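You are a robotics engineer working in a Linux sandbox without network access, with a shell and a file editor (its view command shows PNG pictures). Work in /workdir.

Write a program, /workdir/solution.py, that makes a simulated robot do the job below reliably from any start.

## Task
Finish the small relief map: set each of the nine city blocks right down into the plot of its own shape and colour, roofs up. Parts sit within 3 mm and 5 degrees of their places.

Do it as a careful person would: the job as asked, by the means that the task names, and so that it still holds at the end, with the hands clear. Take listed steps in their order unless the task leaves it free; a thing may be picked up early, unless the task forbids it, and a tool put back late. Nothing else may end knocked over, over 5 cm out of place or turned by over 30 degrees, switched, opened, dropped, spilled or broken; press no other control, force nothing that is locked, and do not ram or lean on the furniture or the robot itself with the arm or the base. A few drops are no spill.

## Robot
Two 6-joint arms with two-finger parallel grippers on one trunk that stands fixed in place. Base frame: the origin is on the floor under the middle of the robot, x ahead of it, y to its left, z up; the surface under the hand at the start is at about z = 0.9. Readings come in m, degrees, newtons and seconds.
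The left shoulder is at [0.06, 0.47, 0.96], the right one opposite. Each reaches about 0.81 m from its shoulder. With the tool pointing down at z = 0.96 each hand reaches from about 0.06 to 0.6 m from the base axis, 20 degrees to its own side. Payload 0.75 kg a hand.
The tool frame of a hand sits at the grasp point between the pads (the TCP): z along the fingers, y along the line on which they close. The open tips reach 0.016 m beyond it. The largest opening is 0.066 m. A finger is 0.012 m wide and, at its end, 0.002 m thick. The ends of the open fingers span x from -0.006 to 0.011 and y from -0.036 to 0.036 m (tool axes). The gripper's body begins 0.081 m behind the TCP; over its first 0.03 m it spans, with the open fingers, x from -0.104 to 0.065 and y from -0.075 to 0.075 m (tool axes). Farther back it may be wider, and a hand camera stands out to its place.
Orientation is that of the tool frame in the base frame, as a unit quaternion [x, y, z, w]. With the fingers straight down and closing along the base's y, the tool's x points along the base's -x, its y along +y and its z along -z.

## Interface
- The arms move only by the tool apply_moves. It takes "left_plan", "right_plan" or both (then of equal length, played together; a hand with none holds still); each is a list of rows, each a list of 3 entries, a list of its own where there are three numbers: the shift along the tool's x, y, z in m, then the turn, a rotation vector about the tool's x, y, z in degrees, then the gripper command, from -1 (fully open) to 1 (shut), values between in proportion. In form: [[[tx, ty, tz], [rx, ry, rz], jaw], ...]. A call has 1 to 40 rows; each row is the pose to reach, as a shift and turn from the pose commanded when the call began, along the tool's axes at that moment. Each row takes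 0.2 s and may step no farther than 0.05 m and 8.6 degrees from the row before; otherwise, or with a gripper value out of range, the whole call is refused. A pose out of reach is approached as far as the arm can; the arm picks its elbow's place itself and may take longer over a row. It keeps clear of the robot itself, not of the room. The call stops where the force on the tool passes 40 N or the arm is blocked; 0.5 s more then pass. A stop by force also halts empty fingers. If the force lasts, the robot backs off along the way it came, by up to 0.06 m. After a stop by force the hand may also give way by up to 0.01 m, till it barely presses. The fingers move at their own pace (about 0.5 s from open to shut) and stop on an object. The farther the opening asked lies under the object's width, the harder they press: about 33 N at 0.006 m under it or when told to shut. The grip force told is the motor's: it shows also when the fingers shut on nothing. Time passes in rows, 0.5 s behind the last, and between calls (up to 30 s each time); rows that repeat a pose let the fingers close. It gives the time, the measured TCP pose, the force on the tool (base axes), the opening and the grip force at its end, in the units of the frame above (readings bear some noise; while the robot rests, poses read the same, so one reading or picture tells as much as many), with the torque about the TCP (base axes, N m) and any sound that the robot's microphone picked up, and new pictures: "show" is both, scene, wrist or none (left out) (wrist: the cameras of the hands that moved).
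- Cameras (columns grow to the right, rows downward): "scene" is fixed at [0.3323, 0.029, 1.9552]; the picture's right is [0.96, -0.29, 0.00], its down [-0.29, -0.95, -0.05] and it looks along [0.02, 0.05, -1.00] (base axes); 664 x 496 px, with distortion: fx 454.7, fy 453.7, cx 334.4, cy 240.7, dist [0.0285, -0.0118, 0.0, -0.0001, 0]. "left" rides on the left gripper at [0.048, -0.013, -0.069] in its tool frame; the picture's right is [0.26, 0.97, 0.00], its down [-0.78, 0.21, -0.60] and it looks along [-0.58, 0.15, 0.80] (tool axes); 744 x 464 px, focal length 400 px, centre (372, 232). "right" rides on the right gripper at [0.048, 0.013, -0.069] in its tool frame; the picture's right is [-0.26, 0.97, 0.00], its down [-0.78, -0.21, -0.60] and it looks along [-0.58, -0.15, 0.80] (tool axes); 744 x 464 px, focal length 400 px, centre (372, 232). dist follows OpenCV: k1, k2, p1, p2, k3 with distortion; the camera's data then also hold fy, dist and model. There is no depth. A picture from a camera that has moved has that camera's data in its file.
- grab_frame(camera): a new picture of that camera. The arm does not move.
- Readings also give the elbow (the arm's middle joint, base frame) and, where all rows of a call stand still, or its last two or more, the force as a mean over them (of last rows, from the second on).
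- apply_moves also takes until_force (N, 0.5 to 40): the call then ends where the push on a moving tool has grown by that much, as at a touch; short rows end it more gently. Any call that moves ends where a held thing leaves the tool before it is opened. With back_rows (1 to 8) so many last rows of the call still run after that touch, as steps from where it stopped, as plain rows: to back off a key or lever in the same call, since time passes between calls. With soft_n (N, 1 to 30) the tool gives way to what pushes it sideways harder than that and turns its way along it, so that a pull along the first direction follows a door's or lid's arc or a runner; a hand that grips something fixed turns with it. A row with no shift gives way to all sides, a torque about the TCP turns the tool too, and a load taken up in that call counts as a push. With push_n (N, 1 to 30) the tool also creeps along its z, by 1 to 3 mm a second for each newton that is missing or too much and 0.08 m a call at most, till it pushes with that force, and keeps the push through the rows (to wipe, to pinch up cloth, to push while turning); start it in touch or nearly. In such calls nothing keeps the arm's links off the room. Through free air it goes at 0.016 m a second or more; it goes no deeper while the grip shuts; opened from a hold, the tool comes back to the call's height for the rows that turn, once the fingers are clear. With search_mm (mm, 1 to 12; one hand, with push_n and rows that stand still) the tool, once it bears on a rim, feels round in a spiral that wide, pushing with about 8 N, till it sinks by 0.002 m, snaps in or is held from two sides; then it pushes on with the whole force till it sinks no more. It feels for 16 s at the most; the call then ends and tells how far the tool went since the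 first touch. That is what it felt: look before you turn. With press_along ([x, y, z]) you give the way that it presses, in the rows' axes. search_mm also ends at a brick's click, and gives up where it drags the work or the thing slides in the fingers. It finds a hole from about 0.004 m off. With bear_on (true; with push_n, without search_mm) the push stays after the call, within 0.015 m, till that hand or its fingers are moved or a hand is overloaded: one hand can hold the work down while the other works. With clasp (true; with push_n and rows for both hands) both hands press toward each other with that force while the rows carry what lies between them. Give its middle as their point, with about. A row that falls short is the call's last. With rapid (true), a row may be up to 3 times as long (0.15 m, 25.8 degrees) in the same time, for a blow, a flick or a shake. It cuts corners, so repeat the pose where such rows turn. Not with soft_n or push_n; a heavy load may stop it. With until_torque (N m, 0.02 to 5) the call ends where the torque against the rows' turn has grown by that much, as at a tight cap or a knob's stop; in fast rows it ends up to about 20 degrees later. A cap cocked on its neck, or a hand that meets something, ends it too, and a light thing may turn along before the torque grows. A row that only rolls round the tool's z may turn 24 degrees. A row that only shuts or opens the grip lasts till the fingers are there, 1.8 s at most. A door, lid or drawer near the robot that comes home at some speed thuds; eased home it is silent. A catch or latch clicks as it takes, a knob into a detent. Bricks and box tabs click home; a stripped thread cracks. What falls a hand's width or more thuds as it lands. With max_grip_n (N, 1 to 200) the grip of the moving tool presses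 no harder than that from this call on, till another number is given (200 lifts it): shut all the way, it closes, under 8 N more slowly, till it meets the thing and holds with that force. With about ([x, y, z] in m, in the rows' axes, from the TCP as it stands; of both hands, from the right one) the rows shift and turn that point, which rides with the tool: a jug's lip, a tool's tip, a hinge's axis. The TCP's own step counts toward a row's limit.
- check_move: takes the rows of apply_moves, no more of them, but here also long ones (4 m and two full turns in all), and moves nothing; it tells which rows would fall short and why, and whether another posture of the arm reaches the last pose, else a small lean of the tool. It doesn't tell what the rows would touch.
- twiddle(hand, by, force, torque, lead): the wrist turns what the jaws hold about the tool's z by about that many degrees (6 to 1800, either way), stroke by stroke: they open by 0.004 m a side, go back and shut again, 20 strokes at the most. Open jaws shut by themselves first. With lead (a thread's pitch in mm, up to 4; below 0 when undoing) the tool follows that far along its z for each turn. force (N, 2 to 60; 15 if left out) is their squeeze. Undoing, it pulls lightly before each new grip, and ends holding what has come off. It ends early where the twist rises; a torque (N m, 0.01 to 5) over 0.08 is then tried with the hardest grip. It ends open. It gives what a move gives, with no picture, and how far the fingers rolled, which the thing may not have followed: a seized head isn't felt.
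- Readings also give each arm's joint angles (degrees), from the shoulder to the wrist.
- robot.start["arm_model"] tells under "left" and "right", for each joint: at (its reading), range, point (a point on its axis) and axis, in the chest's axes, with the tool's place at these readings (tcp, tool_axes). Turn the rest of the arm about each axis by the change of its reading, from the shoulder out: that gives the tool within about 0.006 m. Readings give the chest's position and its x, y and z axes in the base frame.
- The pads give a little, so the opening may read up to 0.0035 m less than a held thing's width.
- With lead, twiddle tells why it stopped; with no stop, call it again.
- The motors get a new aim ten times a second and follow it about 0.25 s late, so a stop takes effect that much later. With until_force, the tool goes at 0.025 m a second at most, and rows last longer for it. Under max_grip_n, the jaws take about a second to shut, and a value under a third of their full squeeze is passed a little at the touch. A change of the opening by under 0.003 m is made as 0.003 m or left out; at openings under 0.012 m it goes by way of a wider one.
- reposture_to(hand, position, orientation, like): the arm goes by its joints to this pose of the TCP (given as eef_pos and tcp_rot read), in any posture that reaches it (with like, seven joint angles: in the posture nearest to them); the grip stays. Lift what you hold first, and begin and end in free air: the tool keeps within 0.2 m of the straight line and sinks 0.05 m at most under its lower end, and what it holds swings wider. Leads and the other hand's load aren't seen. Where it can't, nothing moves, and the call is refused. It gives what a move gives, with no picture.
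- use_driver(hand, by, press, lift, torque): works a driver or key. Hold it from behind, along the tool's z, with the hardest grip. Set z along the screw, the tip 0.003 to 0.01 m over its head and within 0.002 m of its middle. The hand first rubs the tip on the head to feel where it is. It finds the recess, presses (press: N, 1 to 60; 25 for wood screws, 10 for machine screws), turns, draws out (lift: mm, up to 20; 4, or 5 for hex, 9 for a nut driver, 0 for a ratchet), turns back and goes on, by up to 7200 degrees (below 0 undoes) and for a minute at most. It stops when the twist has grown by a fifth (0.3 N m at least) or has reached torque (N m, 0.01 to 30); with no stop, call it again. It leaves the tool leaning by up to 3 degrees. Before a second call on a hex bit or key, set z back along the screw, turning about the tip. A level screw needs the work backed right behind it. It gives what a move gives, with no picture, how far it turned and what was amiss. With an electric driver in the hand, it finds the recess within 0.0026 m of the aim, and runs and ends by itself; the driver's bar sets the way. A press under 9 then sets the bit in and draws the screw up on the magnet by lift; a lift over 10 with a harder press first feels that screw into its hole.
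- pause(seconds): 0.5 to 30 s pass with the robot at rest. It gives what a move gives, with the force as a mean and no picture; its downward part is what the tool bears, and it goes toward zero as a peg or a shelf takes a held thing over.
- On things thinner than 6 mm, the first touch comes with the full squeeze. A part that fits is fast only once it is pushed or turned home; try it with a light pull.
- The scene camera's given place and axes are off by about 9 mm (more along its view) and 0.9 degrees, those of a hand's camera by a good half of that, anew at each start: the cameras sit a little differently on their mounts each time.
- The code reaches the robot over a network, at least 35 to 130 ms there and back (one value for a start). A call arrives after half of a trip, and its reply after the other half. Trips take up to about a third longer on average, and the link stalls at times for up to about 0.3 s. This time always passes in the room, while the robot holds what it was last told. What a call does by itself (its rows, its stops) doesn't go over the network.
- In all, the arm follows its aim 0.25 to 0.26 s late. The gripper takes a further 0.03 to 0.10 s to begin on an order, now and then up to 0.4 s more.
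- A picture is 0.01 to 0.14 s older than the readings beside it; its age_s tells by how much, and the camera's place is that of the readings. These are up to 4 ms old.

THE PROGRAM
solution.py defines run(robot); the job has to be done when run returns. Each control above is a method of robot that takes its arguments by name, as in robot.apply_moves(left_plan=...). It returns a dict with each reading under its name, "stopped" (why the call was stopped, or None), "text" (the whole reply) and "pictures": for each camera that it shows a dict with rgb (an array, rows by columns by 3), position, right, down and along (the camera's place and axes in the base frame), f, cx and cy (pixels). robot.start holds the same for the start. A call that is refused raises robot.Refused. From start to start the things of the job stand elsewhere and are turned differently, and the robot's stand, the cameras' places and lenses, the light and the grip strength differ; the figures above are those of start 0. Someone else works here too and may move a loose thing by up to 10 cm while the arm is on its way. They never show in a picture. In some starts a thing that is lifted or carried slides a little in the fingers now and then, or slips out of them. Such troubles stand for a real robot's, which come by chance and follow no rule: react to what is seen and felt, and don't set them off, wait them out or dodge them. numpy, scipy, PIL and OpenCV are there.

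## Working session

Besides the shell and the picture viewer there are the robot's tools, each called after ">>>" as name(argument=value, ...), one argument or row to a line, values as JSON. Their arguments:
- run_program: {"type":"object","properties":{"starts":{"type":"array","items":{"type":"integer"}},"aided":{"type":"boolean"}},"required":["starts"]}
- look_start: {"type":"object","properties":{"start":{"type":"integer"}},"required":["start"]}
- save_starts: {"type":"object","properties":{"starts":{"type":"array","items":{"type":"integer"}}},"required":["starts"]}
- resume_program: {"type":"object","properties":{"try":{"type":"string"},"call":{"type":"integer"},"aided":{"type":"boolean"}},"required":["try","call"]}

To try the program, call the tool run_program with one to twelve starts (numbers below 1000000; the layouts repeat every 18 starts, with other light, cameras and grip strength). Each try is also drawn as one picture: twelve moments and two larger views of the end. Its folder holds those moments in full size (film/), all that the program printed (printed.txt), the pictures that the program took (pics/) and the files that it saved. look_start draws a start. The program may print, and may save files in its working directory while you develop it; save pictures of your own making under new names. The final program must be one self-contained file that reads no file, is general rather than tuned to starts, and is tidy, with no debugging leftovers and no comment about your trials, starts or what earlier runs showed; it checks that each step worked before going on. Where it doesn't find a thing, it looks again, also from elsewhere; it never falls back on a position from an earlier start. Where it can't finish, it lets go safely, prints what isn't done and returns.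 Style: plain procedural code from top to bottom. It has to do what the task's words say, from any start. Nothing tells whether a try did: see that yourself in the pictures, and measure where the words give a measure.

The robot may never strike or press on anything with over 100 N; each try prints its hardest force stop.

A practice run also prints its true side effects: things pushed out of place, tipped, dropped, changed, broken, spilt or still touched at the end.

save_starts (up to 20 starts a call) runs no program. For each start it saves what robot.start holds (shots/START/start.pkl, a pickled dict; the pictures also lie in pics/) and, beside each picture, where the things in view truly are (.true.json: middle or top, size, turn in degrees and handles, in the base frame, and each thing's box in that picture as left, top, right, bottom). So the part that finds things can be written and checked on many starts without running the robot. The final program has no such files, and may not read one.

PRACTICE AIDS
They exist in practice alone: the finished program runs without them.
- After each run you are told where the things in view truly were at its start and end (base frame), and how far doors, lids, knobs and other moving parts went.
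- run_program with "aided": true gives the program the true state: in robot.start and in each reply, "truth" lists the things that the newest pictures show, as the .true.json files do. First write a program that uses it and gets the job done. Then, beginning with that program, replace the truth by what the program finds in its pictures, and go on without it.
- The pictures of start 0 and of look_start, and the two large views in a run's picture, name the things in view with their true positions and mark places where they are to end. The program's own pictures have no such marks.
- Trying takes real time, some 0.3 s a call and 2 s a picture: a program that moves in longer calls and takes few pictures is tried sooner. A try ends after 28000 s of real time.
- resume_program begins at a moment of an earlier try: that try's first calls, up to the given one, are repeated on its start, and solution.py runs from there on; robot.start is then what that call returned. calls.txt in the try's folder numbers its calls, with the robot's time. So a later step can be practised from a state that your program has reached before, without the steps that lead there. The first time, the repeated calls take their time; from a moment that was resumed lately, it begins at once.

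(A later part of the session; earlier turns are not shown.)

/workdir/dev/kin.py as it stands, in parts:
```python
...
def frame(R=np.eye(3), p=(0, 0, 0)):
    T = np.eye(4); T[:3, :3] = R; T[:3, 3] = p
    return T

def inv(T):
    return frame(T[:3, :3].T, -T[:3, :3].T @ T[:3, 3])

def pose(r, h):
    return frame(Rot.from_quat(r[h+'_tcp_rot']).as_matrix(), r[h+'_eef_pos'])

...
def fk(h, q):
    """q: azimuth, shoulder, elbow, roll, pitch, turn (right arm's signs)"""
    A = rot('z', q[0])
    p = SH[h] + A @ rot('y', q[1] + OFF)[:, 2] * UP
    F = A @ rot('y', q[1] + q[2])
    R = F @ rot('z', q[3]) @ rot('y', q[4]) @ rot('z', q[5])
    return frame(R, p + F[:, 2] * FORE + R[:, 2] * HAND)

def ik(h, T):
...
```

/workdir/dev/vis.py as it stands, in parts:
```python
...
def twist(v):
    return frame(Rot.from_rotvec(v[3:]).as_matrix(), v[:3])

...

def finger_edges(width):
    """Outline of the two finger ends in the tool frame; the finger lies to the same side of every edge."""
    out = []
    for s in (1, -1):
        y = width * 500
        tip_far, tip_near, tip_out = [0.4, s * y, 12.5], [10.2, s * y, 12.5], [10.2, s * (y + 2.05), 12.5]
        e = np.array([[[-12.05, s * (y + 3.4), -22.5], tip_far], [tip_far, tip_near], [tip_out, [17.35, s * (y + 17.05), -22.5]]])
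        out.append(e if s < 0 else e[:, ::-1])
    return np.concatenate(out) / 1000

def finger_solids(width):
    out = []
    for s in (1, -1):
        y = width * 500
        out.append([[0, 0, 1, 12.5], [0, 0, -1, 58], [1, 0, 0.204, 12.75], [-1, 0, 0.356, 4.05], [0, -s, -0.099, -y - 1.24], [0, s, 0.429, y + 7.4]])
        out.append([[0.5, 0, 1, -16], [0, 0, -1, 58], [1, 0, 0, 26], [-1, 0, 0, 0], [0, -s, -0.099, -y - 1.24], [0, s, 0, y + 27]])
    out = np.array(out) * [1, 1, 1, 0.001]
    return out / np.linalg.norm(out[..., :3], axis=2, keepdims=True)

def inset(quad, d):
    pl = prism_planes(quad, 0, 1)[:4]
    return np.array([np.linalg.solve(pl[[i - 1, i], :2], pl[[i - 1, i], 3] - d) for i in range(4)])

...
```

```bash
cd /workdir/dev; cat board0.py; echo ------; cat board1.py; echo ------; cat finger0.py; echo -----; cat blk0.py; echo -----; cat blk1.py; echo ----; cat ml.py
```

```text
import pickle,sys; sys.path.insert(0,'dev')
from vis import *
from ml import mont
from scipy.optimize import least_squares
np.set_printoptions(precision=2,suppress=True,linewidth=150)
px=np.array([[(104,107),(392,139),(261,278),(90,236)],[(435,143),(548,155),(623,343),(302,287)],[(584,157),(848,185),(838,375),(662,349)],[(85,271),(253,313),(307,539),(57,552)],[(290,321),(622,374),(511,529),(345,538)],[(657,380),(836,408),(828,517),(553,528)],[(52,587),(296,575),(197,739),(30,735)],[(341,573),(509,565),(572,756),(236,741)],[(541,563),(826,550),(812,767),(607,757)]],np.float32)
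H=cv2.getPerspectiveTransform(np.float32([(67,65),(885,152),(847,806),(-12,775)]),np.float32([(-108,88),(108,88),(108,-88),(-108,-88)]))
plots=cv2.perspectiveTransform(px.reshape(-1,1,2),H).reshape(9,4,2)[:,::-1].astype(float)/1000
OUT=np.array([(-108,-88),(108,-88),(108,88),(-108,88)])/1000
def bedges(plots): return np.concatenate([ring(OUT,0)]+[ring(q[::-1],0) for q in plots])
def template(plots,res):
    n=int(0.15/res); t=np.zeros((2*n+1,2*n+1),np.float32)
    f=lambda q:np.round((q/res+n)*16).astype(np.int32)
    cv2.fillPoly(t,[f(OUT*[1.08,1.1])],-0.5,shift=4); cv2.fillPoly(t,[f(OUT)],1,shift=4); cv2.fillPoly(t,[f(q) for q in plots],-0.5,shift=4)
    return cv2.GaussianBlur(t,(0,0),1.0)
def coarse(v,T):
    res=0.002; t=template(plots,res); n=t.shape[0]//2+25
    g=(np.mgrid[-n:n+1,-n:n+1][::-1].transpose(1,2,0))*res; g=np.dstack([g,0*g[...,0]])
    W=v['img'].min(2); best=None
    for tx,ty in [(0,0),(4,0),(-4,0),(0,4),(0,-4)]:
      for a in range(-10,11,2):
        T1=T@frame(rot('z',a)@rot('x',tx)@rot('y',ty)); uv=project(v,apply(T1,g)); w=sample(W,uv); ok=inside(v,uv)&(sample(v['img'].max(2),uv)>75)
        b=cv2.GaussianBlur(w*ok,(0,0),5)/(cv2.GaussianBlur(ok.astype(np.float32),(0,0),5)+1e-3)
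        w=(np.clip((w-b)/20,-1,1)*ok).astype(np.float32)
        c=cv2.matchTemplate(w,t,cv2.TM_CCORR); _,m,_,l=cv2.minMaxLoc(c)
        if best is None or m>best[0]: best=(m,T1@frame(p=[(l[0]-25)*res,(l[1]-25)*res,0]))
    return best[1]
def fit(v,T,reaches):
    W=v['img'].min(2); dark=cv2.dilate((v['img'].max(2)<70).astype(np.float32),np.ones((3,3)))
    T0=T
    for reach in reaches:
        P,k,uv,n=edge_points(v,bedges(plots),T,[],6)
        g=-profiles(W,uv,n,reach); off,st=peaks(g,reach); tg=uv+off[:,None]*n
        w=np.clip(st/6,0,1)*(sample(dark,tg+3*n)<0.1)*(sample(dark,tg-3*n)<0.1)*(sample(W,tg-3*n)>0.75*np.percentile(sample(W,tg-3*n),80))
        T,Hh,e=solve_pose(v,T,P,n,tg,w,T0,spread(30,10),max(reach/3,0.7))
    ok=(w>0.5)&(np.abs(e)<2)
    return T,k[ok],tg[ok],e[ok]
data=[]
for run in ('003_start7','004_start2','004_start3','004_start11'):
    D=pickle.load(open(f'runs/{run}/log.pkl','rb')); b=D['start']['truth'][0]
    Tb=frame(rot('z',b['yaw']),[*b['centre'][:2],0.919])
    for i,e in enumerate(D['log']):
        if e.get('tag')=='board' or (run[2]=='3' and 1<=i<=14):
            v=make_view(e['r']['pictures'][e['h']]); T=coarse(v,inv(v['T'])@Tb)
            T,k,tg,er=fit(v,T,[20,14,10,8,6,4,4])
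            data.append(dict(v=v,T=T,run=run,i=i,Tb=Tb,h=e['h'],q=joints(e['r'],e['h']),tool=pose(e['r'],e['h'])))
    del D
for it in range(3):
    for d in data: d['T'],d['k'],d['tg'],d['e']=fit(d['v'],d['T'],[6,4,3,3])
    good=[d for d in data if len(d['k'])>200 and d['e'].std()<(1 if it==0 else 0.6)]
    def res(x):
        E=bedges(x[:72].reshape(9,4,2)/1000); out=[]
        for j,d in enumerate(good):
            C=apply(d['T']@twist(x[72+6*j:78+6*j]/1000),E); nn=np.cross(C[:,0],C[:,1]); nn/=np.linalg.norm(nn[:,:2],axis=1)[:,None]
            xy=(d['tg']-d['v']['c'])/d['v']['f']; out.append(((nn[d['k'],:2]*xy).sum(1)+nn[d['k'],2])*400)
        return np.concatenate(out)
    from scipy.sparse import lil_matrix
    N=sum(len(d['k']) for d in good); S=lil_matrix((N,72+6*len(good)),dtype=int); o=0
    for j,d in enumerate(good): S[o:o+len(d['k']),:72]=1; S[o:o+len(d['k']),72+6*j:78+6*j]=1; o+=len(d['k'])
    r=least_squares(res,np.r_[plots.ravel()*1000,np.zeros(6*len(good))],loss='soft_l1',f_scale=0.4,jac_sparsity=S,max_nfev=15)
    plots=r.x[:72].reshape(9,4,2)/1000
    print(len(good),len(data),r.fun.std())
print(plots.reshape(9,8)*1000)
for d in data:
    d['T'],d['k'],d['tg'],d['e']=fit(d['v'],d['T'],[4,3,3])
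mont([draw(d['v'],bedges(plots),d['T'],[]) for d in data[::5]],'dev/m.png',3,0.85)
for d in data: d['Tread']=d['v']['T']; del d['v']
pickle.dump((plots,data),open('dev/board0.pkl','wb'))
------
import pickle,sys; sys.path.insert(0,'dev')
from vis import *
from ml import mont
np.set_printoptions(precision=2,suppress=True,linewidth=170)
plots,data=pickle.load(open('dev/board0.pkl','rb')); cal=pickle.load(open('dev/cal.pkl','rb'))
data=[d for d in data if len(d['k'])>200 and d['e'].std()<0.6]
def bedges(x):
    a,b=x[72:74]/1000; OUT=np.array([(-a,-b),(a,-b),(a,b),(-a,b)])
    return np.concatenate([ring(OUT,0)]+[ring(q[::-1],0) for q in x[:72].reshape(9,4,2)/1000])
x=np.r_[plots.ravel()*1000,108,88]
def lines(E,d,dl):
    C=apply(d['T']@twist(dl),E); nn=np.cross(C[:,0],C[:,1]); nn/=np.linalg.norm(nn[:,:2],axis=1)[:,None]; k=d['k']
    return ((nn[k,:2]*(d['tg']-[371.5,231.5])/400.4).sum(1)+nn[k,2])*400
for it in range(8):
    E=bedges(x); Es=[bedges(x+1e-3*e) for e in np.eye(74)]; H=np.eye(74)*0.01; g=np.zeros(74)
    for d in data:
        for _ in range(2):
            r=lines(E,d,np.zeros(6)); Jp=np.array([(lines(E,d,1e-6*e)-r)/1e-6 for e in np.eye(6)]).T; w=1/(1+(r/0.4)**2)
            App=Jp.T@(Jp*w[:,None]); d['T']=d['T']@twist(-np.linalg.solve(App,Jp.T@(w*r)))
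        r=lines(E,d,np.zeros(6)); d['r']=r; Jx=np.array([(lines(e,d,np.zeros(6))-r)/1e-3 for e in Es]).T
        Axp=Jx.T@(Jp*w[:,None]); K=Axp@np.linalg.inv(App); H+=Jx.T@(Jx*w[:,None])-K@Axp.T; g+=Jx.T@(w*r)-K@(Jp.T@(w*r))
    x=x-np.linalg.solve(H,g)
print(np.median(np.abs(np.concatenate([d['r'] for d in data]))))
s=(101+81)/((x[72]+x[73])/2+(np.abs(x[:72:2]).max()+np.abs(x[1:72:2]).max())/2); print(s)
x*=s
for d in data: d['T'][:3,3]*=s
print(x[:72].reshape(9,8),x[72:])
plots=x[:72].reshape(9,4,2)/1000
for a,b,i,j in [(0,1,1,3),(3,4,1,3),(7,8,1,3),(0,3,0,2),(1,4,0,2),(5,8,0,2)]:
    pl=prism_planes(plots[a],0,1)[i]; print(((plots[b][[j,(j+1)%4]]@pl[:2]-pl[3])*1000),end=' ')
print()
sz=[(70,39),(82,46),(70,51),(59,68),(84,52),(71,39),(58,40),(82,46),(73,54)]
for b in range(9):
    cs=np.arange(-1,2,0.02); s=np.array([np.ptp(inset(plots[b],c/1000),axis=0)*1000 for c in cs])
    print(cs[np.abs(s[:,0]-sz[b][0])<=0.5][[0,-1]],cs[np.abs(s[:,1]-sz[b][1])<=0.5][[0,-1]],end='; ')
print()
def gn(fun,x,n=4):
    for _ in range(n):
        r=fun(x); J=np.array([(fun(x+1e-4*e)-r)/1e-4 for e in np.eye(len(x))]).T
        x=x-np.linalg.solve(J.T@J,J.T@r)
    return x,fun(x)
for (run,h),(off,Mt) in cal.items():
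    ds=[d for d in data if d['run']==run and d['h']==h]
    if not ds: continue
    def res(y):
        out=[]
        for d in ds:
            T=d['T'].copy(); T[:3,3]*=1+y[15]/100
            a=fk(h,ik(h,d['tool'])+y[:6])@twist(np.r_[y[6:9]/1000,np.radians(y[9:12])]); b=d['Tb']@twist(np.r_[y[12:14]/1000,-0.0002,0,0,np.radians(y[14])])@inv(T)@inv(Mt)
            out.append(np.r_[(b-a)[:3,3]*1000,Rot.from_matrix(b[:3,:3]@a[:3,:3].T).as_rotvec(degrees=True)*4])
        return np.r_[np.ravel(out),y[:6]/3,y[6:9]/6,y[9:12]/0.5,y[12:15]/0.4,y[15]/0.2]
    y,r=gn(res,np.zeros(16)); print(run,h,y,r.std())
pickle.dump((plots,x[72:]/1000,data),open('dev/board1.pkl','wb'))
c=[]
for d in data:
    p=inv(d['T'])[:3,3]
    for b in range(9):
        pl=prism_planes(plots[b],0,1)
        for i in range(4):
            m=apply(d['T'],np.r_[(plots[b][i]+plots[b][(i+1)%4])/2,0]); u=m[:2]/m[2]*400+[372,232]
            if abs(u[0]-372)<90 and 60<u[1]<330: c.append(((pl[i,3]-pl[i,:2]@p[:2])/np.linalg.norm(m)**2,d['run'],d['i'],d['h'],u.astype(int)))
c.sort(key=lambda a:-a[0]); ims=[]
for _,run,i,h,u in c[:3]:
    im=pickle.load(open(f"runs/{run}/log.pkl",'rb'))['log'][i]['r']['pictures'][h]['rgb']; ims.append(im[u[1]-60:u[1]+50,u[0]-75:u[0]+75,::-1])
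mont(ims,'dev/m.png',3,4)
------
import pickle,sys; sys.path.insert(0,'dev')
from vis import *
from ml import mont
from scipy.optimize import least_squares
np.set_printoptions(precision=2,suppress=True,linewidth=170)
plots,bdata=pickle.load(open('dev/board0.pkl','rb'))
bdata=[d for d in bdata if len(d['k'])>200 and d['e'].std()<0.6]
# xa,xb,zt,t,ka,kb,ky,y0,kin
F=np.array([-6,6,16,1.5,0.15,0.3,0.45,0,0.0])
def fedges(F,w):
    xa,xb,zt,t,ka,kb,ky,y0,ki=F; out=[]
    for s in (1,-1):
        y=w*500+y0; L=35
        a=[xa,s*y,zt]; b=[xb,s*y,zt]; c=[xb,s*(y+t),zt]
        a2=[xa-ka*L,s*(y+ki*L),zt-L]; c2=[xb+kb*L,s*(y+t+ky*L),zt-L]
        e=np.array([[a2,a],[a,b],[c,c2]])
        out.append(e if s<0 else e[:,::-1])
    return np.concatenate(out)/1000
def meas(v,T,w,reach):
    V=np.log(v['img'].max(2)+10)
    E=fedges(F,w); P,k,uv,n=edge_points(v,E,T,[],4)
    c=project(v,apply(T,np.array([[0,(w/2+0.005),-0.005],[0,-(w/2+0.005),-0.005]])))[k//3]
    n=n*np.sign(((uv-c)*n).sum(1))[:,None]
    off,st=peaks(profiles(V,uv,n,reach),reach)
    return P,k,n,uv+off[:,None]*n,np.clip(st/0.1,0,1)**2
sets=[]
for run in ('004_start2','004_start3','004_start11'):
    D=pickle.load(open(f'runs/{run}/log.pkl','rb'))
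    for h in ('right','left'):
        es=[e for e in D['log'] if e['h']==h and e['tag']=='jaw' and e['jaw']<=0]
        es+= [e for e in D['log'] if e['h']==h and e['tag'] and e['tag'][0]=='block'][:3]
        vs=[(make_view(e['r']['pictures'][h]),e['r'][h+'_width']) for e in es]
        M=inv(pose(es[0]['r'],h))@vs[0][0]['T']
        v,w=vs[2]; V=cv2.GaussianBlur(np.clip(v['img'].max(2),50,110),(0,0),3)
        P,k,n,_,_=meas(v,inv(M),w,3); g=np.mgrid[-15:16:1.5,-15:16:1.5,-24:25:3].reshape(3,-1).T/1000
        uv=project(v,apply(inv(M),P[::3])[None]+g[:,None]); sc=(sample(V,uv+4*n[::3])-sample(V,uv-4*n[::3])).sum(1)
        T=frame(p=g[sc.argmax()])@inv(M)
        sets.append(dict(run=run,h=h,vs=vs,M=M,T=T,b=[d for d in bdata if d['run']==run and d['h']==h]))
    del D
X=np.zeros((len(sets),15))
for j,s in enumerate(sets): X[j,6:9]=(inv(s['M'])@inv(s['T']))[:3,3]*1000
mount=lambda s,x:s['M']@twist(np.r_[x[6:9]/1000,np.radians(x[9:12])])

def gn(fun,x,nrob,n=4):
    for _ in range(n):
        r=fun(x); J=np.array([(fun(x+1e-4*e)-r)/1e-4 for e in np.eye(len(x))]).T
        w=np.ones(len(r)); w[:nrob]=1/(1+r[:nrob]**2)
        x=x-np.linalg.solve(J.T@(J*w[:,None])+1e-6*np.eye(len(x)),J.T@(w*r))
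    return x,fun(x)
for reach in (25,15,8,4,3):
    for j,s in enumerate(sets):
        s['m']=[meas(v,inv(mount(s,X[j])),w,reach) for v,w in s['vs']]
    def res(x):
        out=[]; f=x[:9]
        for s,y in zip(sets,x[9:].reshape(-1,6)):
            T=inv(mount(s,np.r_[np.zeros(6),y]))
            for (v,w),(P,k,n,tg,wt) in zip(s['vs'],s['m']):
                C=apply(T,fedges(f,w)); nn=np.cross(C[:,0],C[:,1]); nn/=np.linalg.norm(nn[:,:2],axis=1)[:,None]
                out.append(((nn[k,:2]*(tg-v['c'])/v['f']).sum(1)+nn[k,2])*400*wt/max(0.6,reach/5))
        y=x[9:].reshape(-1,6)
        out.append(np.r_[(y/[4,4,4,.4,.4,.4]).ravel(),(f[2]-16)*10,(f[0]+f[1])*10])
        return np.concatenate(out)
    x0=np.r_[F,X[:,6:12].ravel()]
    x,r=gn(res,x0,len(res(x0))-38)
    F=x[:9]; X[:,6:12]=x[9:].reshape(-1,6); print(reach,F,np.median(np.abs(r)))
print(F.round(3).tolist())
for s,x in zip(sets,X):
    if not s['b']: continue
    def res(y):
        out=[]
        for d in s['b']:
            a=fk(s['h'],ik(s['h'],d['tool'])+y[:6])@twist(np.r_[y[6:9]/1000,np.radians(y[9:12])]); b=d['Tb']@twist(np.r_[y[12:14]/1000,y[15]/1000,0,0,np.radians(y[14])])@inv(d['T'])@inv(mount(s,x))
            out.append(np.r_[(b-a)[:3,3]*1000,Rot.from_matrix(b[:3,:3]@a[:3,:3].T).as_rotvec(degrees=True)*4])
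        out.append(np.r_[y[:6]/3,y[6:9]/6,y[9:12]/0.5,y[12:15]/0.4,y[15]/0.3])
        return np.concatenate(out)
    y,r=gn(res,np.zeros(16),0); print(s['run'],s['h'],y,r.std())
for s,x in zip(sets,X): print(s['run'],s['h'],x,mount(s,x)[:3,3]*1000)
ims=[]
for s,x in zip(sets,X):
    for v,w in s['vs'][1:3]: ims.append(draw(v,fedges(F,w),inv(mount(s,x)),[])[60:400,60:684])
mont(ims,'dev/m.png',3,1)
cal={}
for s,x in zip(sets,X):
    Mt=twist(np.r_[5.3e-3,0,-3.5e-3,0,0,0])@mount(s,x)
    def res(y):
        out=[]
        for d in s['b']:
            a=fk(s['h'],ik(s['h'],d['tool'])+y[:6]); b=d['Tb']@inv(d['T'])@inv(Mt)
            out.append(np.r_[(b-a)[:3,3]*1000,Rot.from_matrix(b[:3,:3]@a[:3,:3].T).as_rotvec(degrees=True)*4])
        out.append(y/3)
        return np.concatenate(out)
    cal[s['run'],s['h']]=(gn(res,np.zeros(6),0)[0] if s['b'] else None,Mt)
pickle.dump(cal,open('dev/cal.pkl','wb'))
-----
import pickle,sys; sys.path.insert(0,'dev')
from vis import *
from ml import mont
plots,_=pickle.load(open('dev/board0.pkl','rb')); cal=pickle.load(open('dev/cal.pkl','rb'))
SZ={('g',70):0,('p',82):1,('o',70):2,('p',59):3,('o',84):4,('g',71):5,('o',58):6,('g',82):7,('p',73):8}
def ident(t): return SZ[t['name'][0],round(t['size'][0]*1000)]
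obs=[]
for run in ('004_start2','004_start3','004_start11'):
    D=pickle.load(open(f'runs/{run}/log.pkl','rb'))
    for e in D['log']:
        h=e['h']; off,Mt=cal[run,h]
        if off is None or not e['tag'] or e['tag'] in('jaw','scene'): continue
        C=fk(h,ik(h,pose(e['r'],h))+off)@Mt
        for t in e['r']['truth']:
            if 'block' in t['name'] and 'size' in t:
                T=inv(C)@frame(rot('z',t['yaw']),[*t['centre'][:2],0.9])
                v=make_view(e['r']['pictures'][h]); u=project(v,T[:3,3])
                if inside(v,u,60) and np.linalg.norm(T[:3,3])<0.22 and (u[1]<170 or abs(u[0]-372)<80):
                    obs.append(dict(b=ident(t),T=T,pic=e['r']['pictures'][h],h=h,Mt=Mt,w=e['r'][h+'_width'],size=t['size'],run=run))
    del D
pickle.dump(obs,open('dev/blkobs.pkl','wb'))
ims=[]
for b in range(9):
    o=[o for o in obs if o['b']==b]; print(b,len(o),o[0]['size'])
    o=max(o,key=lambda o:inv(o['T'])[2,3]/np.linalg.norm(o['T'][:3,3])-2*np.linalg.norm(o['T'][:3,3]))
    X,Y=np.meshgrid((np.arange(600)-300)/6000,-(np.arange(480)-240)/6000)
    v=make_view(o['pic']); im=sample(v['img'],project(v,apply(o['T'],np.dstack([X,Y,0*X+o['size'][2]-0.001]))))[:,:,::-1].astype(np.uint8).copy()
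    ims.append(im)
mont(ims,'dev/m.png',3,1)
-----
import pickle,sys; sys.path.insert(0,'dev')
from vis import *
from ml import mont
np.set_printoptions(precision=1,suppress=True,linewidth=190)
plots,_=pickle.load(open('dev/board0.pkl','rb')); obs=pickle.load(open('dev/blkobs.pkl','rb'))
px=np.array([
[[(139,338),(387,376),(550,142),(135,153)],[(157,318),(248,330),(301,165),(153,169)],[(267,333),(378,349),(416,286),(286,279)],[(297,262),(428,269),(507,163),(330,166)]],
[[(648,339),(1140,380),(1002,101),(827,101)],[(692,320),(897,337),(916,119),(838,119)],[(935,340),(1110,354),(1068,264),(934,255)],[(931,232),(1047,239),(995,122),(930,122)]],
[[(1423,372),(1709,393),(1711,85),(1281,85)],[(1437,353),(1574,363),(1522,105),(1311,105)],[(1597,367),(1688,373),(1688,240),(1576,238)],[(1572,209),(1687,213),(1687,107),(1554,106)]],
[[(118,934),(475,893),(360,565),(118,524)],[(135,907),(318,887),(255,565),(135,545)],[(345,885),(445,873),(405,760),(320,762)],[(312,730),(392,729),(341,580),(277,570)]],
[[(759,869),(1003,845),(1154,602),(652,555)],[(772,846),(835,838),(812,591),(680,579)],[(854,836),(989,823),(1061,704),(852,695)],[(850,669),(1075,682),(1116,619),(846,594)]],
[[(1289,843),(1712,794),(1711,629),(1428,610)],[(1328,813),(1504,793),(1558,636),(1436,629)],[(1536,791),(1689,773),(1689,719),(1555,726)],[(1561,708),(1691,702),(1691,645),(1581,638)]],
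[[(126,1326),(352,1328),(478,1080),(127,1122)],[(151,1305),(217,1305),(249,1131),(151,1141)],[(232,1305),(346,1305),(380,1233),(246,1240)],[(251,1221),(390,1212),(443,1108),(271,1128)]],
[[(658,1343),(1148,1337),(1027,1065),(783,1094)],[(695,1319),(876,1317),(888,1104),(795,1115)],[(910,1319),(1111,1316),(1070,1215),(908,1221)],[(909,1198),(1056,1191),(1011,1090),(907,1103)]],
[[(1404,1363),(1725,1365),(1726,1034),(1284,1081)],[(1421,1340),(1540,1340),(1482,1079),(1318,1095)],[(1567,1342),(1707,1342),(1707,1213),(1545,1221)],[(1539,1192),(1709,1181),(1711,1056),(1518,1075)]]],float)
def shape(b,x):
    body=inset(plots[b],x[0]/1000); c=(plots[b].max(0)+plots[b].min(0))/2; body=body-c; hb=x[1]/1000
    pr=[(body,0,hb)]+[(x[5+8*j:13+8*j].reshape(4,2)/1000,hb,x[2+j]/1000) for j in range(3)]
    return np.concatenate([prism_edges(*p) for p in pr]),np.array([prism_planes(*p) for p in pr])
def meas(o,E,S,reach,sel):
    v=o['v']; T=o['T']
    solids=np.concatenate([move_planes(T,S,-0.0001),move_planes(inv(o['Mt']),finger_solids(o['w']),0.001)])
    P,k,uv,n=edge_points(v,E,T,solids,4); ok=np.isin(k,sel); P,k,uv,n=P[ok],k[ok],uv[ok],n[ok]
    off,st=peaks(np.linalg.norm(profiles(v['img'],uv,n,reach),axis=2),reach)
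    return P,k,n,uv+off[:,None]*n,np.clip(st/10,0,1)**2
ims=[]; res_all=[]
for b in range(9):
    os_=[o for o in obs if o['b']==b]; c=(plots[b].max(0)+plots[b].min(0))/2; body=inset(plots[b],0.001)-c
    A=np.linalg.lstsq(np.c_[px[b,0],np.ones(4)],body,rcond=None)[0]
    roofs=np.c_[px[b,1:].reshape(-1,2),np.ones(12)]@A*0.975
    ht=os_[0]['size'][2]*1000
    x=np.r_[1.0,20,ht-1,ht-1,ht-1,roofs.ravel()*1000]
    for o in os_: o['v']=make_view(o['pic']); o['T']=o['T']@frame(p=np.r_[-(body.max(0)+body.min(0))/2,0]); o['T0']=o['T'].copy()
    body_e=np.arange(12); tops=np.r_[body_e,12:16,24:28,36:40]
    for reach,sel in ((8,body_e),(6,body_e),(5,tops),(4,tops),(4,tops),(3,tops),(3,tops),(2,tops),(2,tops)):
        E,S=shape(b,x)
        for o in os_:
            for _ in range(2):
                P,k,n,tg,w=meas(o,E,S,reach,sel); o['T'],_,e=solve_pose(o['v'],o['T'],P,n,tg,w,o['T0'],spread(1.5,0.5),max(reach/4,0.6))
            o['m']=(k,tg,w); o['e']=np.median(np.abs(e[w>0.5]))
        def lines(x,o,d):
            C=apply(o['T']@twist(d),x); nn=np.cross(C[:,0],C[:,1]); nn/=np.linalg.norm(nn[:,:2],axis=1)[:,None]; k,tg,w=o['m']
            return ((nn[k,:2]*(tg-o['v']['c'])/o['v']['f']).sum(1)+nn[k,2])*400
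        Es=[shape(b,x+1e-3*e)[0] for e in np.eye(len(x))]; H=np.eye(len(x))*0.5; g=np.zeros(len(x))
        for o in os_:
            r=lines(E,o,np.zeros(6)); Jx=np.array([(lines(e,o,np.zeros(6))-r)/1e-3 for e in Es]).T; Jp=np.array([(lines(E,o,1e-6*e)-r)/1e-6 for e in np.eye(6)]).T
            w=o['m'][2]/(1+(r/max(reach/3,0.6))**2)**2*0.3; I=spread(1,0.3); d0=untwist(inv(o['T0'])@o['T'])
            App=Jp.T@(Jp*w[:,None])+I; Axp=Jx.T@(Jp*w[:,None]); K=Axp@np.linalg.inv(App)
            H+=Jx.T@(Jx*w[:,None])-K@Axp.T; g+=Jx.T@(w*r)-K@(Jp.T@(w*r)+I@d0)
        x=x-np.linalg.solve(H,g)
    print(b,x[:5].round(2).tolist(),ht,np.round([o['e'] for o in os_],2).max())
    res_all.append(x); E,S=shape(b,x)
    o=min(os_,key=lambda o:inv(o['T'])[2,3]/np.linalg.norm(o['T'][:3,3])+8*np.linalg.norm(o['T'][:3,3]))
    im=draw(o['v'],E,o['T'],np.concatenate([move_planes(o['T'],S,-0.0001),move_planes(inv(o['Mt']),finger_solids(o['w']),0.001)]),z=2)
    u=(project(o['v'],o['T'][:3,3])*2).astype(int); u=np.clip(u,[300,250],[1188,678]); ims.append(im[u[1]-250:u[1]+250,u[0]-300:u[0]+300])
    for o in os_: del o['v']
pickle.dump(res_all,open('dev/blk1.pkl','wb'))
mont(ims,'dev/m.png',3,1)
----
import sys, pickle, numpy as np, cv2
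def mont(ims, path, cols=3, scale=1.0):
    ims=[cv2.resize(i,None,fx=scale,fy=scale,interpolation=cv2.INTER_AREA if scale<1 else cv2.INTER_CUBIC) for i in ims]
    H=max(i.shape[0] for i in ims); W=max(i.shape[1] for i in ims)
    rows=(len(ims)+cols-1)//cols
    out=np.zeros((rows*H,cols*W,3),np.uint8)
    for k,i in enumerate(ims):
        out[k//cols*H:k//cols*H+i.shape[0],k%cols*W:k%cols*W+i.shape[1]]=i
    cv2.imwrite(path,out)
if __name__=='__main__':
    L=pickle.load(open(sys.argv[1]+'/log.pkl','rb'))['log']
    ims=[]
    for k in map(int,sys.argv[2].split(',')):
        e=L[k]; im=e['r']['pictures'][e['h']]['rgb'][:,:,::-1].copy()
        cv2.putText(im,str(k),(10,450),0,1,(0,0,255),2); ims.append(im)
    mont(ims,'dev/m.png',int(sys.argv[3]),float(sys.argv[4]))
```

View /workdir/start0/pics/000_scene.png

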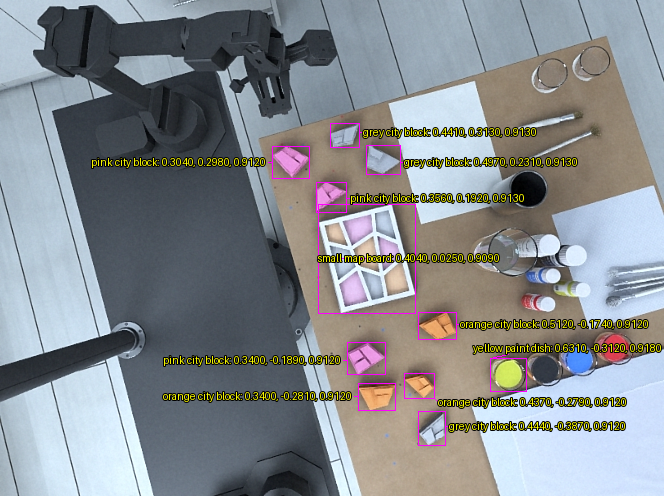

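```bash
cd /workdir; cat > dev/t.py <<'E'
import pickle,sys; sys.path.insert(0,'dev')
from vis import *
np.set_printoptions(precision=2,suppress=True,linewidth=170)
D=pickle.load(open('runs/005_start10/log.pkl','rb'))
q0=None
for e in D['log'][:62]:
    if e['h']!='right': continue
    qc=ik('right',e['cmd']); qr=ik('right',pose(e['r'],'right'))
    if q0 is None: q0=qc
    print(str(e['tag'])[:6].ljust(6),'%6.1f'%e['r']['time_s'],qc-q0,qr-q0,(pose(e['r'],'right')-e['cmd'])[:3,3]*1000,e['r']['right_ft_force'])
print(D['log'][3]['r']['text'])
E
python dev/t.py
```

```text
None     10.1 [0. 0. 0. 0. 0. 0.] [ 0.21 -0.67  0.19  0.13 -0.2   0.28] [-1.8  1.3  4.5] [-0.6, 1.6, 3.0]
creep    11.5 [0. 0. 0. 0. 0. 0.] [ 0.15 -0.6   0.11  0.25 -0.08  0.3 ] [-1.8  1.2  4.3] [0.4, 1.5, 3.4]
creep    12.8 [0. 0. 0. 0. 0. 0.] [ 0.19 -0.62  0.21  0.13 -0.15  0.34] [-1.8  1.   4. ] [0.6, 0.8, 2.8]
creep    14.2 [0. 0. 0. 0. 0. 0.] [ 0.2  -0.71  0.41  0.13 -0.28  0.35] [-2.2  0.8  3.6] [-0.1, 0.8, 3.5]
creep    15.5 [0. 0. 0. 0. 0. 0.] [ 0.19 -0.72  0.47  0.13 -0.32  0.34] [-2.2  0.7  3.4] [0.8, 1.4, 2.6]
ramp     16.5 [ 0.  0. -0. -0.  0.  0.] [ 0.14 -0.64  0.37  0.24 -0.18  0.28] [-2.2  0.6  3.3] [-0.9, 0.4, 1.1]
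ramp     17.4 [ 0.2 -0.2  0.2  0.2  0.2  0.2] [ 0.17 -0.67  0.45  0.46  0.12  0.29] [-1.15 -0.2   2.51] [-3.5, -2.1, 0.6]
ramp     18.4 [ 0.4 -0.4  0.4  0.4  0.4  0.4] [ 0.13 -0.66  0.47  0.57  0.2   0.24] [ 1.3  -0.97  1.72] [1.6, 0.4, 1.1]
ramp     19.4 [ 0.6 -0.6  0.6  0.6  0.6  0.6] [ 0.14 -0.68  0.82  1.02  0.35  0.38] [ 1.56 -1.64 -0.47] [1.4, 1.2, 0.5]
ramp     20.3 [ 0.8 -0.8  0.8  0.8  0.8  0.8] [ 0.36 -0.61  0.96  1.02  0.48  0.59] [ 2.41 -1.58 -2.36] [6.2, 4.7, 1.8]
ramp     21.3 [ 1. -1.  1.  1.  1.  1.] [ 0.77 -0.74  1.3   1.02  0.6   1.01] [ 1.47 -1.01 -3.65] [4.4, 3.8, 0.2]
ramp     22.2 [ 1.2 -1.2  1.2  1.2  1.2  1.2] [ 0.78 -0.64  1.37  1.59  0.9   0.97] [ 1.93 -0.93 -5.35] [9.5, 6.7, 1.7]
ramp     23.2 [ 1.4 -1.4  1.4  1.4  1.4  1.4] [ 1.07 -0.8   1.79  1.59  0.98  1.25] [ 1.59 -1.22 -6.75] [9.2, 8.1, 0.4]
ramp     24.2 [ 1.6 -1.6  1.6  1.6  1.6  1.6] [ 1.2  -0.95  1.83  1.59  1.54  1.39] [ 2.05 -2.5  -6.35] [3.3, 2.5, -1.0]
ramp     25.1 [ 1.8 -1.8  1.8  1.8  1.8  1.8] [ 1.34 -1.04  1.93  2.17  1.64  1.57] [ 2.01 -1.27 -6.65] [6.1, 5.9, -0.9]
ramp     26.1 [ 2. -2.  2.  2.  2.  2.] [ 1.53 -1.37  2.08  2.06  1.69  1.7 ] [ 3.27 -1.62 -5.45] [10.2, 8.5, 2.1]
ramp     27.0 [ 1.8 -1.8  1.8  1.8  1.8  1.8] [ 1.54 -1.38  2.09  2.06  1.7   1.71] [ 0.41 -1.17 -4.75] [1.8, 1.9, -1.7]
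ramp     28.0 [ 1.6 -1.6  1.6  1.6  1.6  1.6] [ 1.52 -1.36  2.01  1.95  1.76  1.7 ] [-1.85 -1.   -3.95] [-1.5, -1.0, -3.7]
ramp     28.9 [ 1.4 -1.4  1.4  1.4  1.4  1.4] [ 1.48 -1.34  1.78  1.83  1.74  1.67] [-3.41 -0.32 -2.35] [-3.9, -3.0, -1.2]
ramp     29.9 [ 1.2 -1.2  1.2  1.2  1.2  1.2] [ 1.37 -1.38  1.65  1.71  1.45  1.4 ] [-4.17  0.27 -0.85] [-7.0, -7.4, -2.9]
ramp     30.8 [ 1. -1.  1.  1.  1.  1.] [ 1.14 -1.4   1.7   1.6   0.86  1.17] [-4.03  0.49 -0.35] [-7.4, -5.1, -2.9]
ramp     31.8 [ 0.8 -0.8  0.8  0.8  0.8  0.8] [ 0.93 -1.2   1.39  1.37  0.87  0.98] [-4.09  0.22  0.24] [-9.8, -8.0, -3.7]
ramp     32.7 [ 0.6 -0.6  0.6  0.6  0.6  0.6] [ 0.81 -0.85  0.82  1.14  0.85  0.8 ] [-3.84  1.26  0.93] [-8.9, -7.5, -3.0]
ramp     33.7 [ 0.4 -0.4  0.4  0.4  0.4  0.4] [ 0.6  -0.81  0.75  1.02  0.77  0.52] [-4.7   0.73  1.52] [-7.6, -5.0, -1.8]
ramp     34.6 [ 0.2 -0.2  0.2  0.2  0.2  0.2] [ 0.42 -0.37  0.37  0.79  0.7   0.35] [-4.45  1.    0.51] [-9.8, -7.6, -2.9]
ramp     35.6 [ 0.  0. -0.  0.  0.  0.] [ 0.11 -0.3   0.3   0.69 -0.09 -0.03] [-3.   1.7  0.9] [-2.8, -2.4, 0.1]
ramp     36.5 [-0.2  0.2 -0.2 -0.2 -0.2 -0.2] [-0.22 -0.24  0.32  0.69 -0.17 -0.28] [-3.75  0.51  0.89] [-7.6, -6.0, -1.9]
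ramp     37.5 [-0.4  0.4 -0.4 -0.4 -0.4 -0.4] [-0.24 -0.25  0.36  0.02 -0.56 -0.4 ] [-3.9   0.14  1.37] [-7.9, -7.5, -2.7]
ramp     38.5 [-0.6  0.6 -0.6 -0.6 -0.6 -0.6] [-0.4   0.19 -0.17  0.02 -0.48 -0.57] [-4.24  1.18  1.05] [-8.8, -6.3, -2.0]
ramp     39.4 [-0.8  0.8 -0.8 -0.8 -0.8 -0.8] [-0.63  0.34 -0.26 -0.21 -0.54 -0.78] [-4.69  0.34  0.93] [-9.4, -8.2, -3.0]
ramp     40.4 [-1.  1. -1. -1. -1. -1.] [-0.81  0.63 -0.56 -0.32 -0.65 -0.94] [-4.93  0.82  0.71] [-9.5, -7.5, -2.8]
rand     41.3 [ 0.04  1.35 -1.07  1.35 -0.56 -0.23] [-0.22  1.1  -0.87  1.5  -0.29 -0.52] [-0.27 -2.39  1.06] [-8.5, -9.1, -2.5]
rand     42.5 [ 0.98 -0.27  0.15 -1.42  0.76  0.11] [ 0.64  0.37  0.19 -0.83  0.45 -0.1 ] [ 1.42  0.3  -5.51] [9.6, 9.3, 1.7]
rand     43.8 [-0.51  0.87 -0.59 -0.14 -1.1  -0.29] [-0.4   0.46 -0.19  0.25 -0.71 -0.1 ] [-3.8  -0.47  1.28] [-8.0, -6.2, -1.9]
rand     44.8 [-0.89 -0.71  0.75 -0.66 -0.04  1.44] [-0.67  0.36  0.07 -0.13  0.25  0.96] [-0.81  4.16 -5.19] [8.6, 8.5, 1.4]
rand     45.9 [ 1.38  0.67  0.12 -0.67 -1.02  1.41] [ 1.08  0.41  0.09 -0.23 -0.5   1.1 ] [-0.6  -1.95  2.34] [-5.6, -5.6, -1.8]
rand     47.3 [ 0.05 -1.15  0.37  0.83  0.34  1.25] [ 0.26 -0.3   0.16  0.92  0.38  1.32] [-0.55  2.28 -5.84] [6.3, 7.4, -0.9]
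rand     48.2 [-1.38  0.09 -0.12 -1.31  0.42  1.06] [-1.37 -0.33  0.16 -0.7   0.61  1.12] [-2.95  0.32  1.91] [-5.1, -3.8, -0.3]
rand     49.4 [ 0.28 -0.72  1.02  0.03  0.03  0.76] [-0.01 -0.33  0.24  0.33  0.56  0.94] [1.91 0.09 0.97] [5.7, 5.8, 1.2]
rand     50.7 [-1.06  0.96  0.55  0.86 -0.93  0.91] [-0.75  0.53  0.35  1.15 -0.73  0.92] [-2.4   2.54  4.58] [-2.6, -1.6, 1.1]
rand     51.7 [-0.93 -1.26  1.07  1.08  1.13 -0.08] [-0.72 -0.22  0.6   1.44  1.16  0.3 ] [-0.26  3.7  -5.87] [9.1, 10.0, 1.1]
rand     52.8 [-0.68 -1.48  0.44  0.66  1.01 -0.65] [-0.65 -0.38  0.64  0.86  1.14 -0.39] [-1.11  0.29 -9.9 ] [3.2, 2.2, -3.6]
rand     54.2 [-0.85  0.42  0.92  1.39 -1.05 -0.05] [-0.74  0.1   0.82  1.73 -0.97 -0.27] [-1.42  1.52  3.12] [2.5, 2.3, 3.6]
rand     55.3 [ 1.18 -0.23  0.27 -1.43  0.52  1.26] [ 0.86  0.14  0.55 -0.83  0.79  0.77] [-0.95 -1.73 -4.46] [-3.7, -3.9, -4.8]
rand     56.5 [ 0.98  1.16  0.48 -0.76  0.81 -0.86] [ 0.85  0.72  0.54 -0.4   0.79 -0.57] [-0.38 -0.11  3.18] [-3.5, -3.0, 1.3]
rand     57.8 [ 0.99 -1.31  0.98 -1.01 -0.37 -0.55] [ 0.89 -0.53  0.87 -0.69 -0.36 -0.51] [ 0.41  0.74 -5.78] [9.2, 8.2, 1.7]
rand     58.8 [ 0.57 -0.96 -0.31 -1.48 -0.71 -0.24] [ 0.87 -0.5   0.07 -1.13 -0.51 -0.49] [-3.88  1.36 -5.84] [-3.2, -2.4, -5.0]
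rand     59.9 [-1.18  0.4  -0.36  0.68  0.46 -0.21] [-1.04 -0.   -0.08  1.02  0.48 -0.48] [-2.56  0.83  1.87] [-6.0, -6.4, -1.1]
rand     61.3 [ 1.1   0.4   0.93 -0.47  0.13 -0.91] [ 0.95 -0.04  0.64 -0.14  0.31 -0.5 ] [0.32 0.19 5.01] [2.2, 1.9, 3.7]
rand     62.2 [ 1.49 -0.77 -0.73 -1.28 -0.73  0.79] [ 1.15  0.04 -0.34 -0.91 -0.51  0.58] [-0.17 -2.31 -8.77] [0.2, -0.6, -5.3]
rand     63.4 [ 0.59 -1.11 -0.37 -0.24  0.49 -0.13] [ 0.85 -0.28 -0.28  0.11  0.69  0.2 ] [-2.63  2.07 -7.21] [2.6, 4.5, -1.0]
rand     64.3 [ 0.26  1.02  0.68 -0.4  -0.15 -0.4 ] [ 0.56  0.29  0.53  0.1  -0.13 -0.1 ] [-2.74  3.19  6.7 ] [-0.4, 1.1, 3.2]
dither   67.3 [0. 0. 0. 0. 0. 0.] [-0.03  0.2   0.65  0.44 -0.04  0.09] [-2.6 -0.7 -5. ] [-1.4, -2.7, -3.8]
rand     68.2 [-1.17 -0.89 -0.65 -0.56 -0.56  0.23] [-1.26 -0.15  0.18  0.02 -0.49  0.03] [ -3.07  -1.07 -10.46] [1.1, 1.2, -4.2]
dither   73.2 [0. 0. 0. 0. 0. 0.] [0.14 0.23 0.4  0.32 0.19 0.27] [-3.1  0.2 -3.9] [-5.7, -3.8, -4.1]
rand     74.2 [1.42 0.82 0.87 0.78 0.29 1.25] [1.21 0.61 0.46 0.91 0.43 1.12] [ 1.67 -0.09  3.85] [-0.6, -1.3, 2.1]
dither   81.7 [0. 0. 0. 0. 0. 0.] [-0.1   0.1   0.57  0.22 -0.44 -0.04] [-0.5 -0.5 -3.8] [2.6, 1.9, -0.3]
rand     82.6 [ 0.57  0.   -1.27 -0.03 -0.86 -1.1 ] [ 0.05  0.2  -0.42  0.27 -0.8  -0.87] [-0.21 -4.66 -6.15] [-3.3, -3.1, -3.6]
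dither   85.6 [0. 0. 0. 0. 0. 0.] [-0.05  0.11  0.33  0.33 -0.08  0.08] [-1.2 -0.1 -2.6] [0.7, 0.4, -0.7]
rand     86.5 [ 0.02  0.86 -0.61  0.81  0.08 -1.05] [-0.07  0.15  0.34  0.91 -0.12 -0.64] [-2.26 -2.62  0.77] [-8.2, -8.6, -3.3]
dither   91.5 [0. 0. 0. 0. 0. 0.] [ 0.    0.42  0.06  0.45 -0.12 -0.04] [-0.8  1.4 -3.7] [6.2, 5.1, 0.2]
time_s: 12.8
left_eef_pos: [0.2, 0.4996, 1.1481]
left_tcp_rot: [0.0, 1.0, -0.009, -0.001]
left_ft_force: [1.5, -1.2, 0.6]
left_mean force: [1.96, -1.6, 0.38]
left_torque: [-0.02, -0.08, 0.08]
left_width: 0.0659
left_finger_force: 0.1
left_joint angles: [-13.3, -37.2, 0.0, 105.1, 1.1, 112.4, -13.0]
left_elbow: [-0.0699, 0.439, 1.235]
right_eef_pos: [0.3982, -0.149, 0.994]
right_tcp_rot: [-0.706, 0.708, 0.001, 0.005]
right_ft_force: [0.6, 0.8, 2.8]
right_mean force: [0.23, 1.51, 3.2]
right_torque: [-0.13, -0.03, -0.12]
right_width: 0.0659
right_finger_force: 0.0
right_joint angles: [43.4, 21.4, 0.0, 73.2, 0.2, 84.9, -46.5]
right_elbow: [0.18, -0.3572, 1.2181]
right joints allow a turn about the tool's z of: [220.0, -120.0]
chest position: [-0.0001, 0.0, 0.9601]
chest axes: [[1.0, 0.0, 0.0], [0.0, 1.0, 0.0], [0.0, 0.0, 1.0]]
```

```bash
cd /workdir; python - <<'E'
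import re
s=open('dev/vis.py').read()
a=s.index('def finger_edges'); b=s.index('def inset')
s=s[:a]+'''def finger_edges(width):
    """Outline of the two finger ends in the tool frame; the finger lies to the same side of every edge."""
    out = []
    for s in (1, -1):
        y = width * 500
        tip_far, tip_near, tip_out = [-1.35, s * y, 15.4], [8.45, s * y, 15.4], [8.45, s * (y + 2.05), 15.4]
        e = np.array([[[-13.8, s * (y + 3.4), -19.6], tip_far], [tip_far, tip_near], [tip_out, [15.6, s * (y + 17.05), -19.6]]])
        out.append(e if s < 0 else e[:, ::-1])
    return np.concatenate(out) / 1000

def finger_solids(width):
    out = []
    for s in (1, -1):
        y = width * 500
        out.append([[0, 0, 1, 15.4], [0, 0, -1, 55], [1, 0, 0.204, 11.59], [-1, 0, 0.356, 6.83], [0, -s, -0.099, -y - 1.52], [0, s, 0.429, y + 8.66]])
        out.append([[0.5, 0, 1, -14], [0, 0, -1, 55], [1, 0, 0, 24], [-1, 0, 0, 2], [0, -s, -0.099, -y - 1.52], [0, s, 0, y + 27]])
    out = np.array(out) * [1, 1, 1, 0.001]
    return out / np.linalg.norm(out[..., :3], axis=2, keepdims=True)

'''+s[b:]
open('dev/vis.py','w').write(s)
E
cat > dev/cal2.py <<'E'
import pickle,sys; sys.path.insert(0,'dev')
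from vis import *
np.set_printoptions(precision=2,suppress=True,linewidth=170)
plots,half,data=pickle.load(open('dev/board1.pkl','rb')); cal=pickle.load(open('dev/cal.pkl','rb'))
def gn(fun,x,n=4):
    for _ in range(n):
        r=fun(x); J=np.array([(fun(x+1e-4*e)-r)/1e-4 for e in np.eye(len(x))]).T
        x=x-np.linalg.solve(J.T@J,J.T@r)
    return x,fun(x)
out={}
for (run,h),(off,Mt) in cal.items():
    ds=[d for d in data if d['run']==run and d['h']==h]
    Mt=twist(np.r_[-1.75e-3,0,2.9e-3,0,0,0])@Mt
    if not ds: out[run,h]=(None,Mt); continue
    def res(y):
        o=[]
        for d in ds:
            a=fk(h,ik(h,d['tool'])+y[:6]); b=d['Tb']@frame(p=[0,0,-0.0002])@inv(d['T'])@inv(Mt)
            o.append(np.r_[(b-a)[:3,3]*1000,Rot.from_matrix(b[:3,:3]@a[:3,:3].T).as_rotvec(degrees=True)*4])
        return np.r_[np.ravel(o),y/3]
    y,r=gn(res,np.zeros(6)); print(run,h,len(ds),y,r[:-6].reshape(-1,6).std(0),Mt[:3,3]*1000)
    out[run,h]=(y,Mt)
pickle.dump(out,open('dev/cal2.pkl','wb'))
E
python dev/cal2.py
sed -i "s#plots,_=pickle.load(open('dev/board0.pkl','rb'))#plots,_,_=pickle.load(open('dev/board1.pkl','rb'))#; s#dev/cal.pkl#dev/cal2.pkl#" dev/blk0.py dev/blk1.py
sed -i "s#x=np.r_\[1.0,20#x=np.r_[0.5,20#; s#inset(plots\[b\],0.001)#inset(plots[b],0.0005)#" dev/blk1.py
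python dev/blk0.py; time python dev/blk1.py
```

```text
004_start2 right 8 [ 2.95 -1.26  1.65 -4.52 -4.11 -1.09] [0.81 0.53 0.7  1.17 1.4  0.65] [ 52.54  17.56 -77.32]
004_start3 right 11 [ 0.74 -0.12 -0.24 -1.47 -0.07  0.51] [0.38 0.35 0.58 0.36 1.39 0.63] [ 39.88  10.1  -68.45]
004_start11 right 10 [ 0.7   0.61 -0.77 -2.19  0.53 -2.41] [0.29 0.29 0.19 0.41 0.45 0.16] [ 52.53  12.53 -82.31]
004_start11 left 10 [-0.95  0.63 -0.6   2.53  0.12  0.35] [0.46 0.32 0.34 0.71 0.65 0.36] [ 46.31 -13.32 -73.53]
0 25 [0.07, 0.039, 0.024]
1 6 [0.082, 0.046, 0.025]
2 19 [0.07, 0.051, 0.023]
3 8 [0.059, 0.068, 0.025]
4 20 [0.084, 0.052, 0.024]
5 7 [0.071, 0.039, 0.025]
6 19 [0.058, 0.04, 0.023]
7 7 [0.082, 0.046, 0.025]
8 20 [0.073, 0.054, 0.023]
0 [0.48, 18.55, 22.64, 23.62, 21.08] 24.0 1.52
1 [0.39, 20.38, 24.87, 24.81, 22.98] 25.0 0.11
2 [0.26, 18.0, 22.24, 22.76, 21.35] 23.0 1.47
3 [0.37, 19.87, 24.07, 24.23, 22.82] 25.0 0.13
4 [0.4, 18.63, 21.39, 21.51, 23.52] 24.0 0.26
5 [0.42, 19.69, 24.25, 21.69, 24.08] 25.0 0.19
6 [0.34, 18.03, 22.73, 22.05, 20.31] 23.0 1.04
7 [0.55, 20.1, 22.38, 24.39, 22.21] 25.0 0.14
8 [0.44, 18.28, 21.56, 22.09, 22.6] 23.0 0.38
real	0m9.576s
user	0m9.676s
sys	0m0.108s
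```

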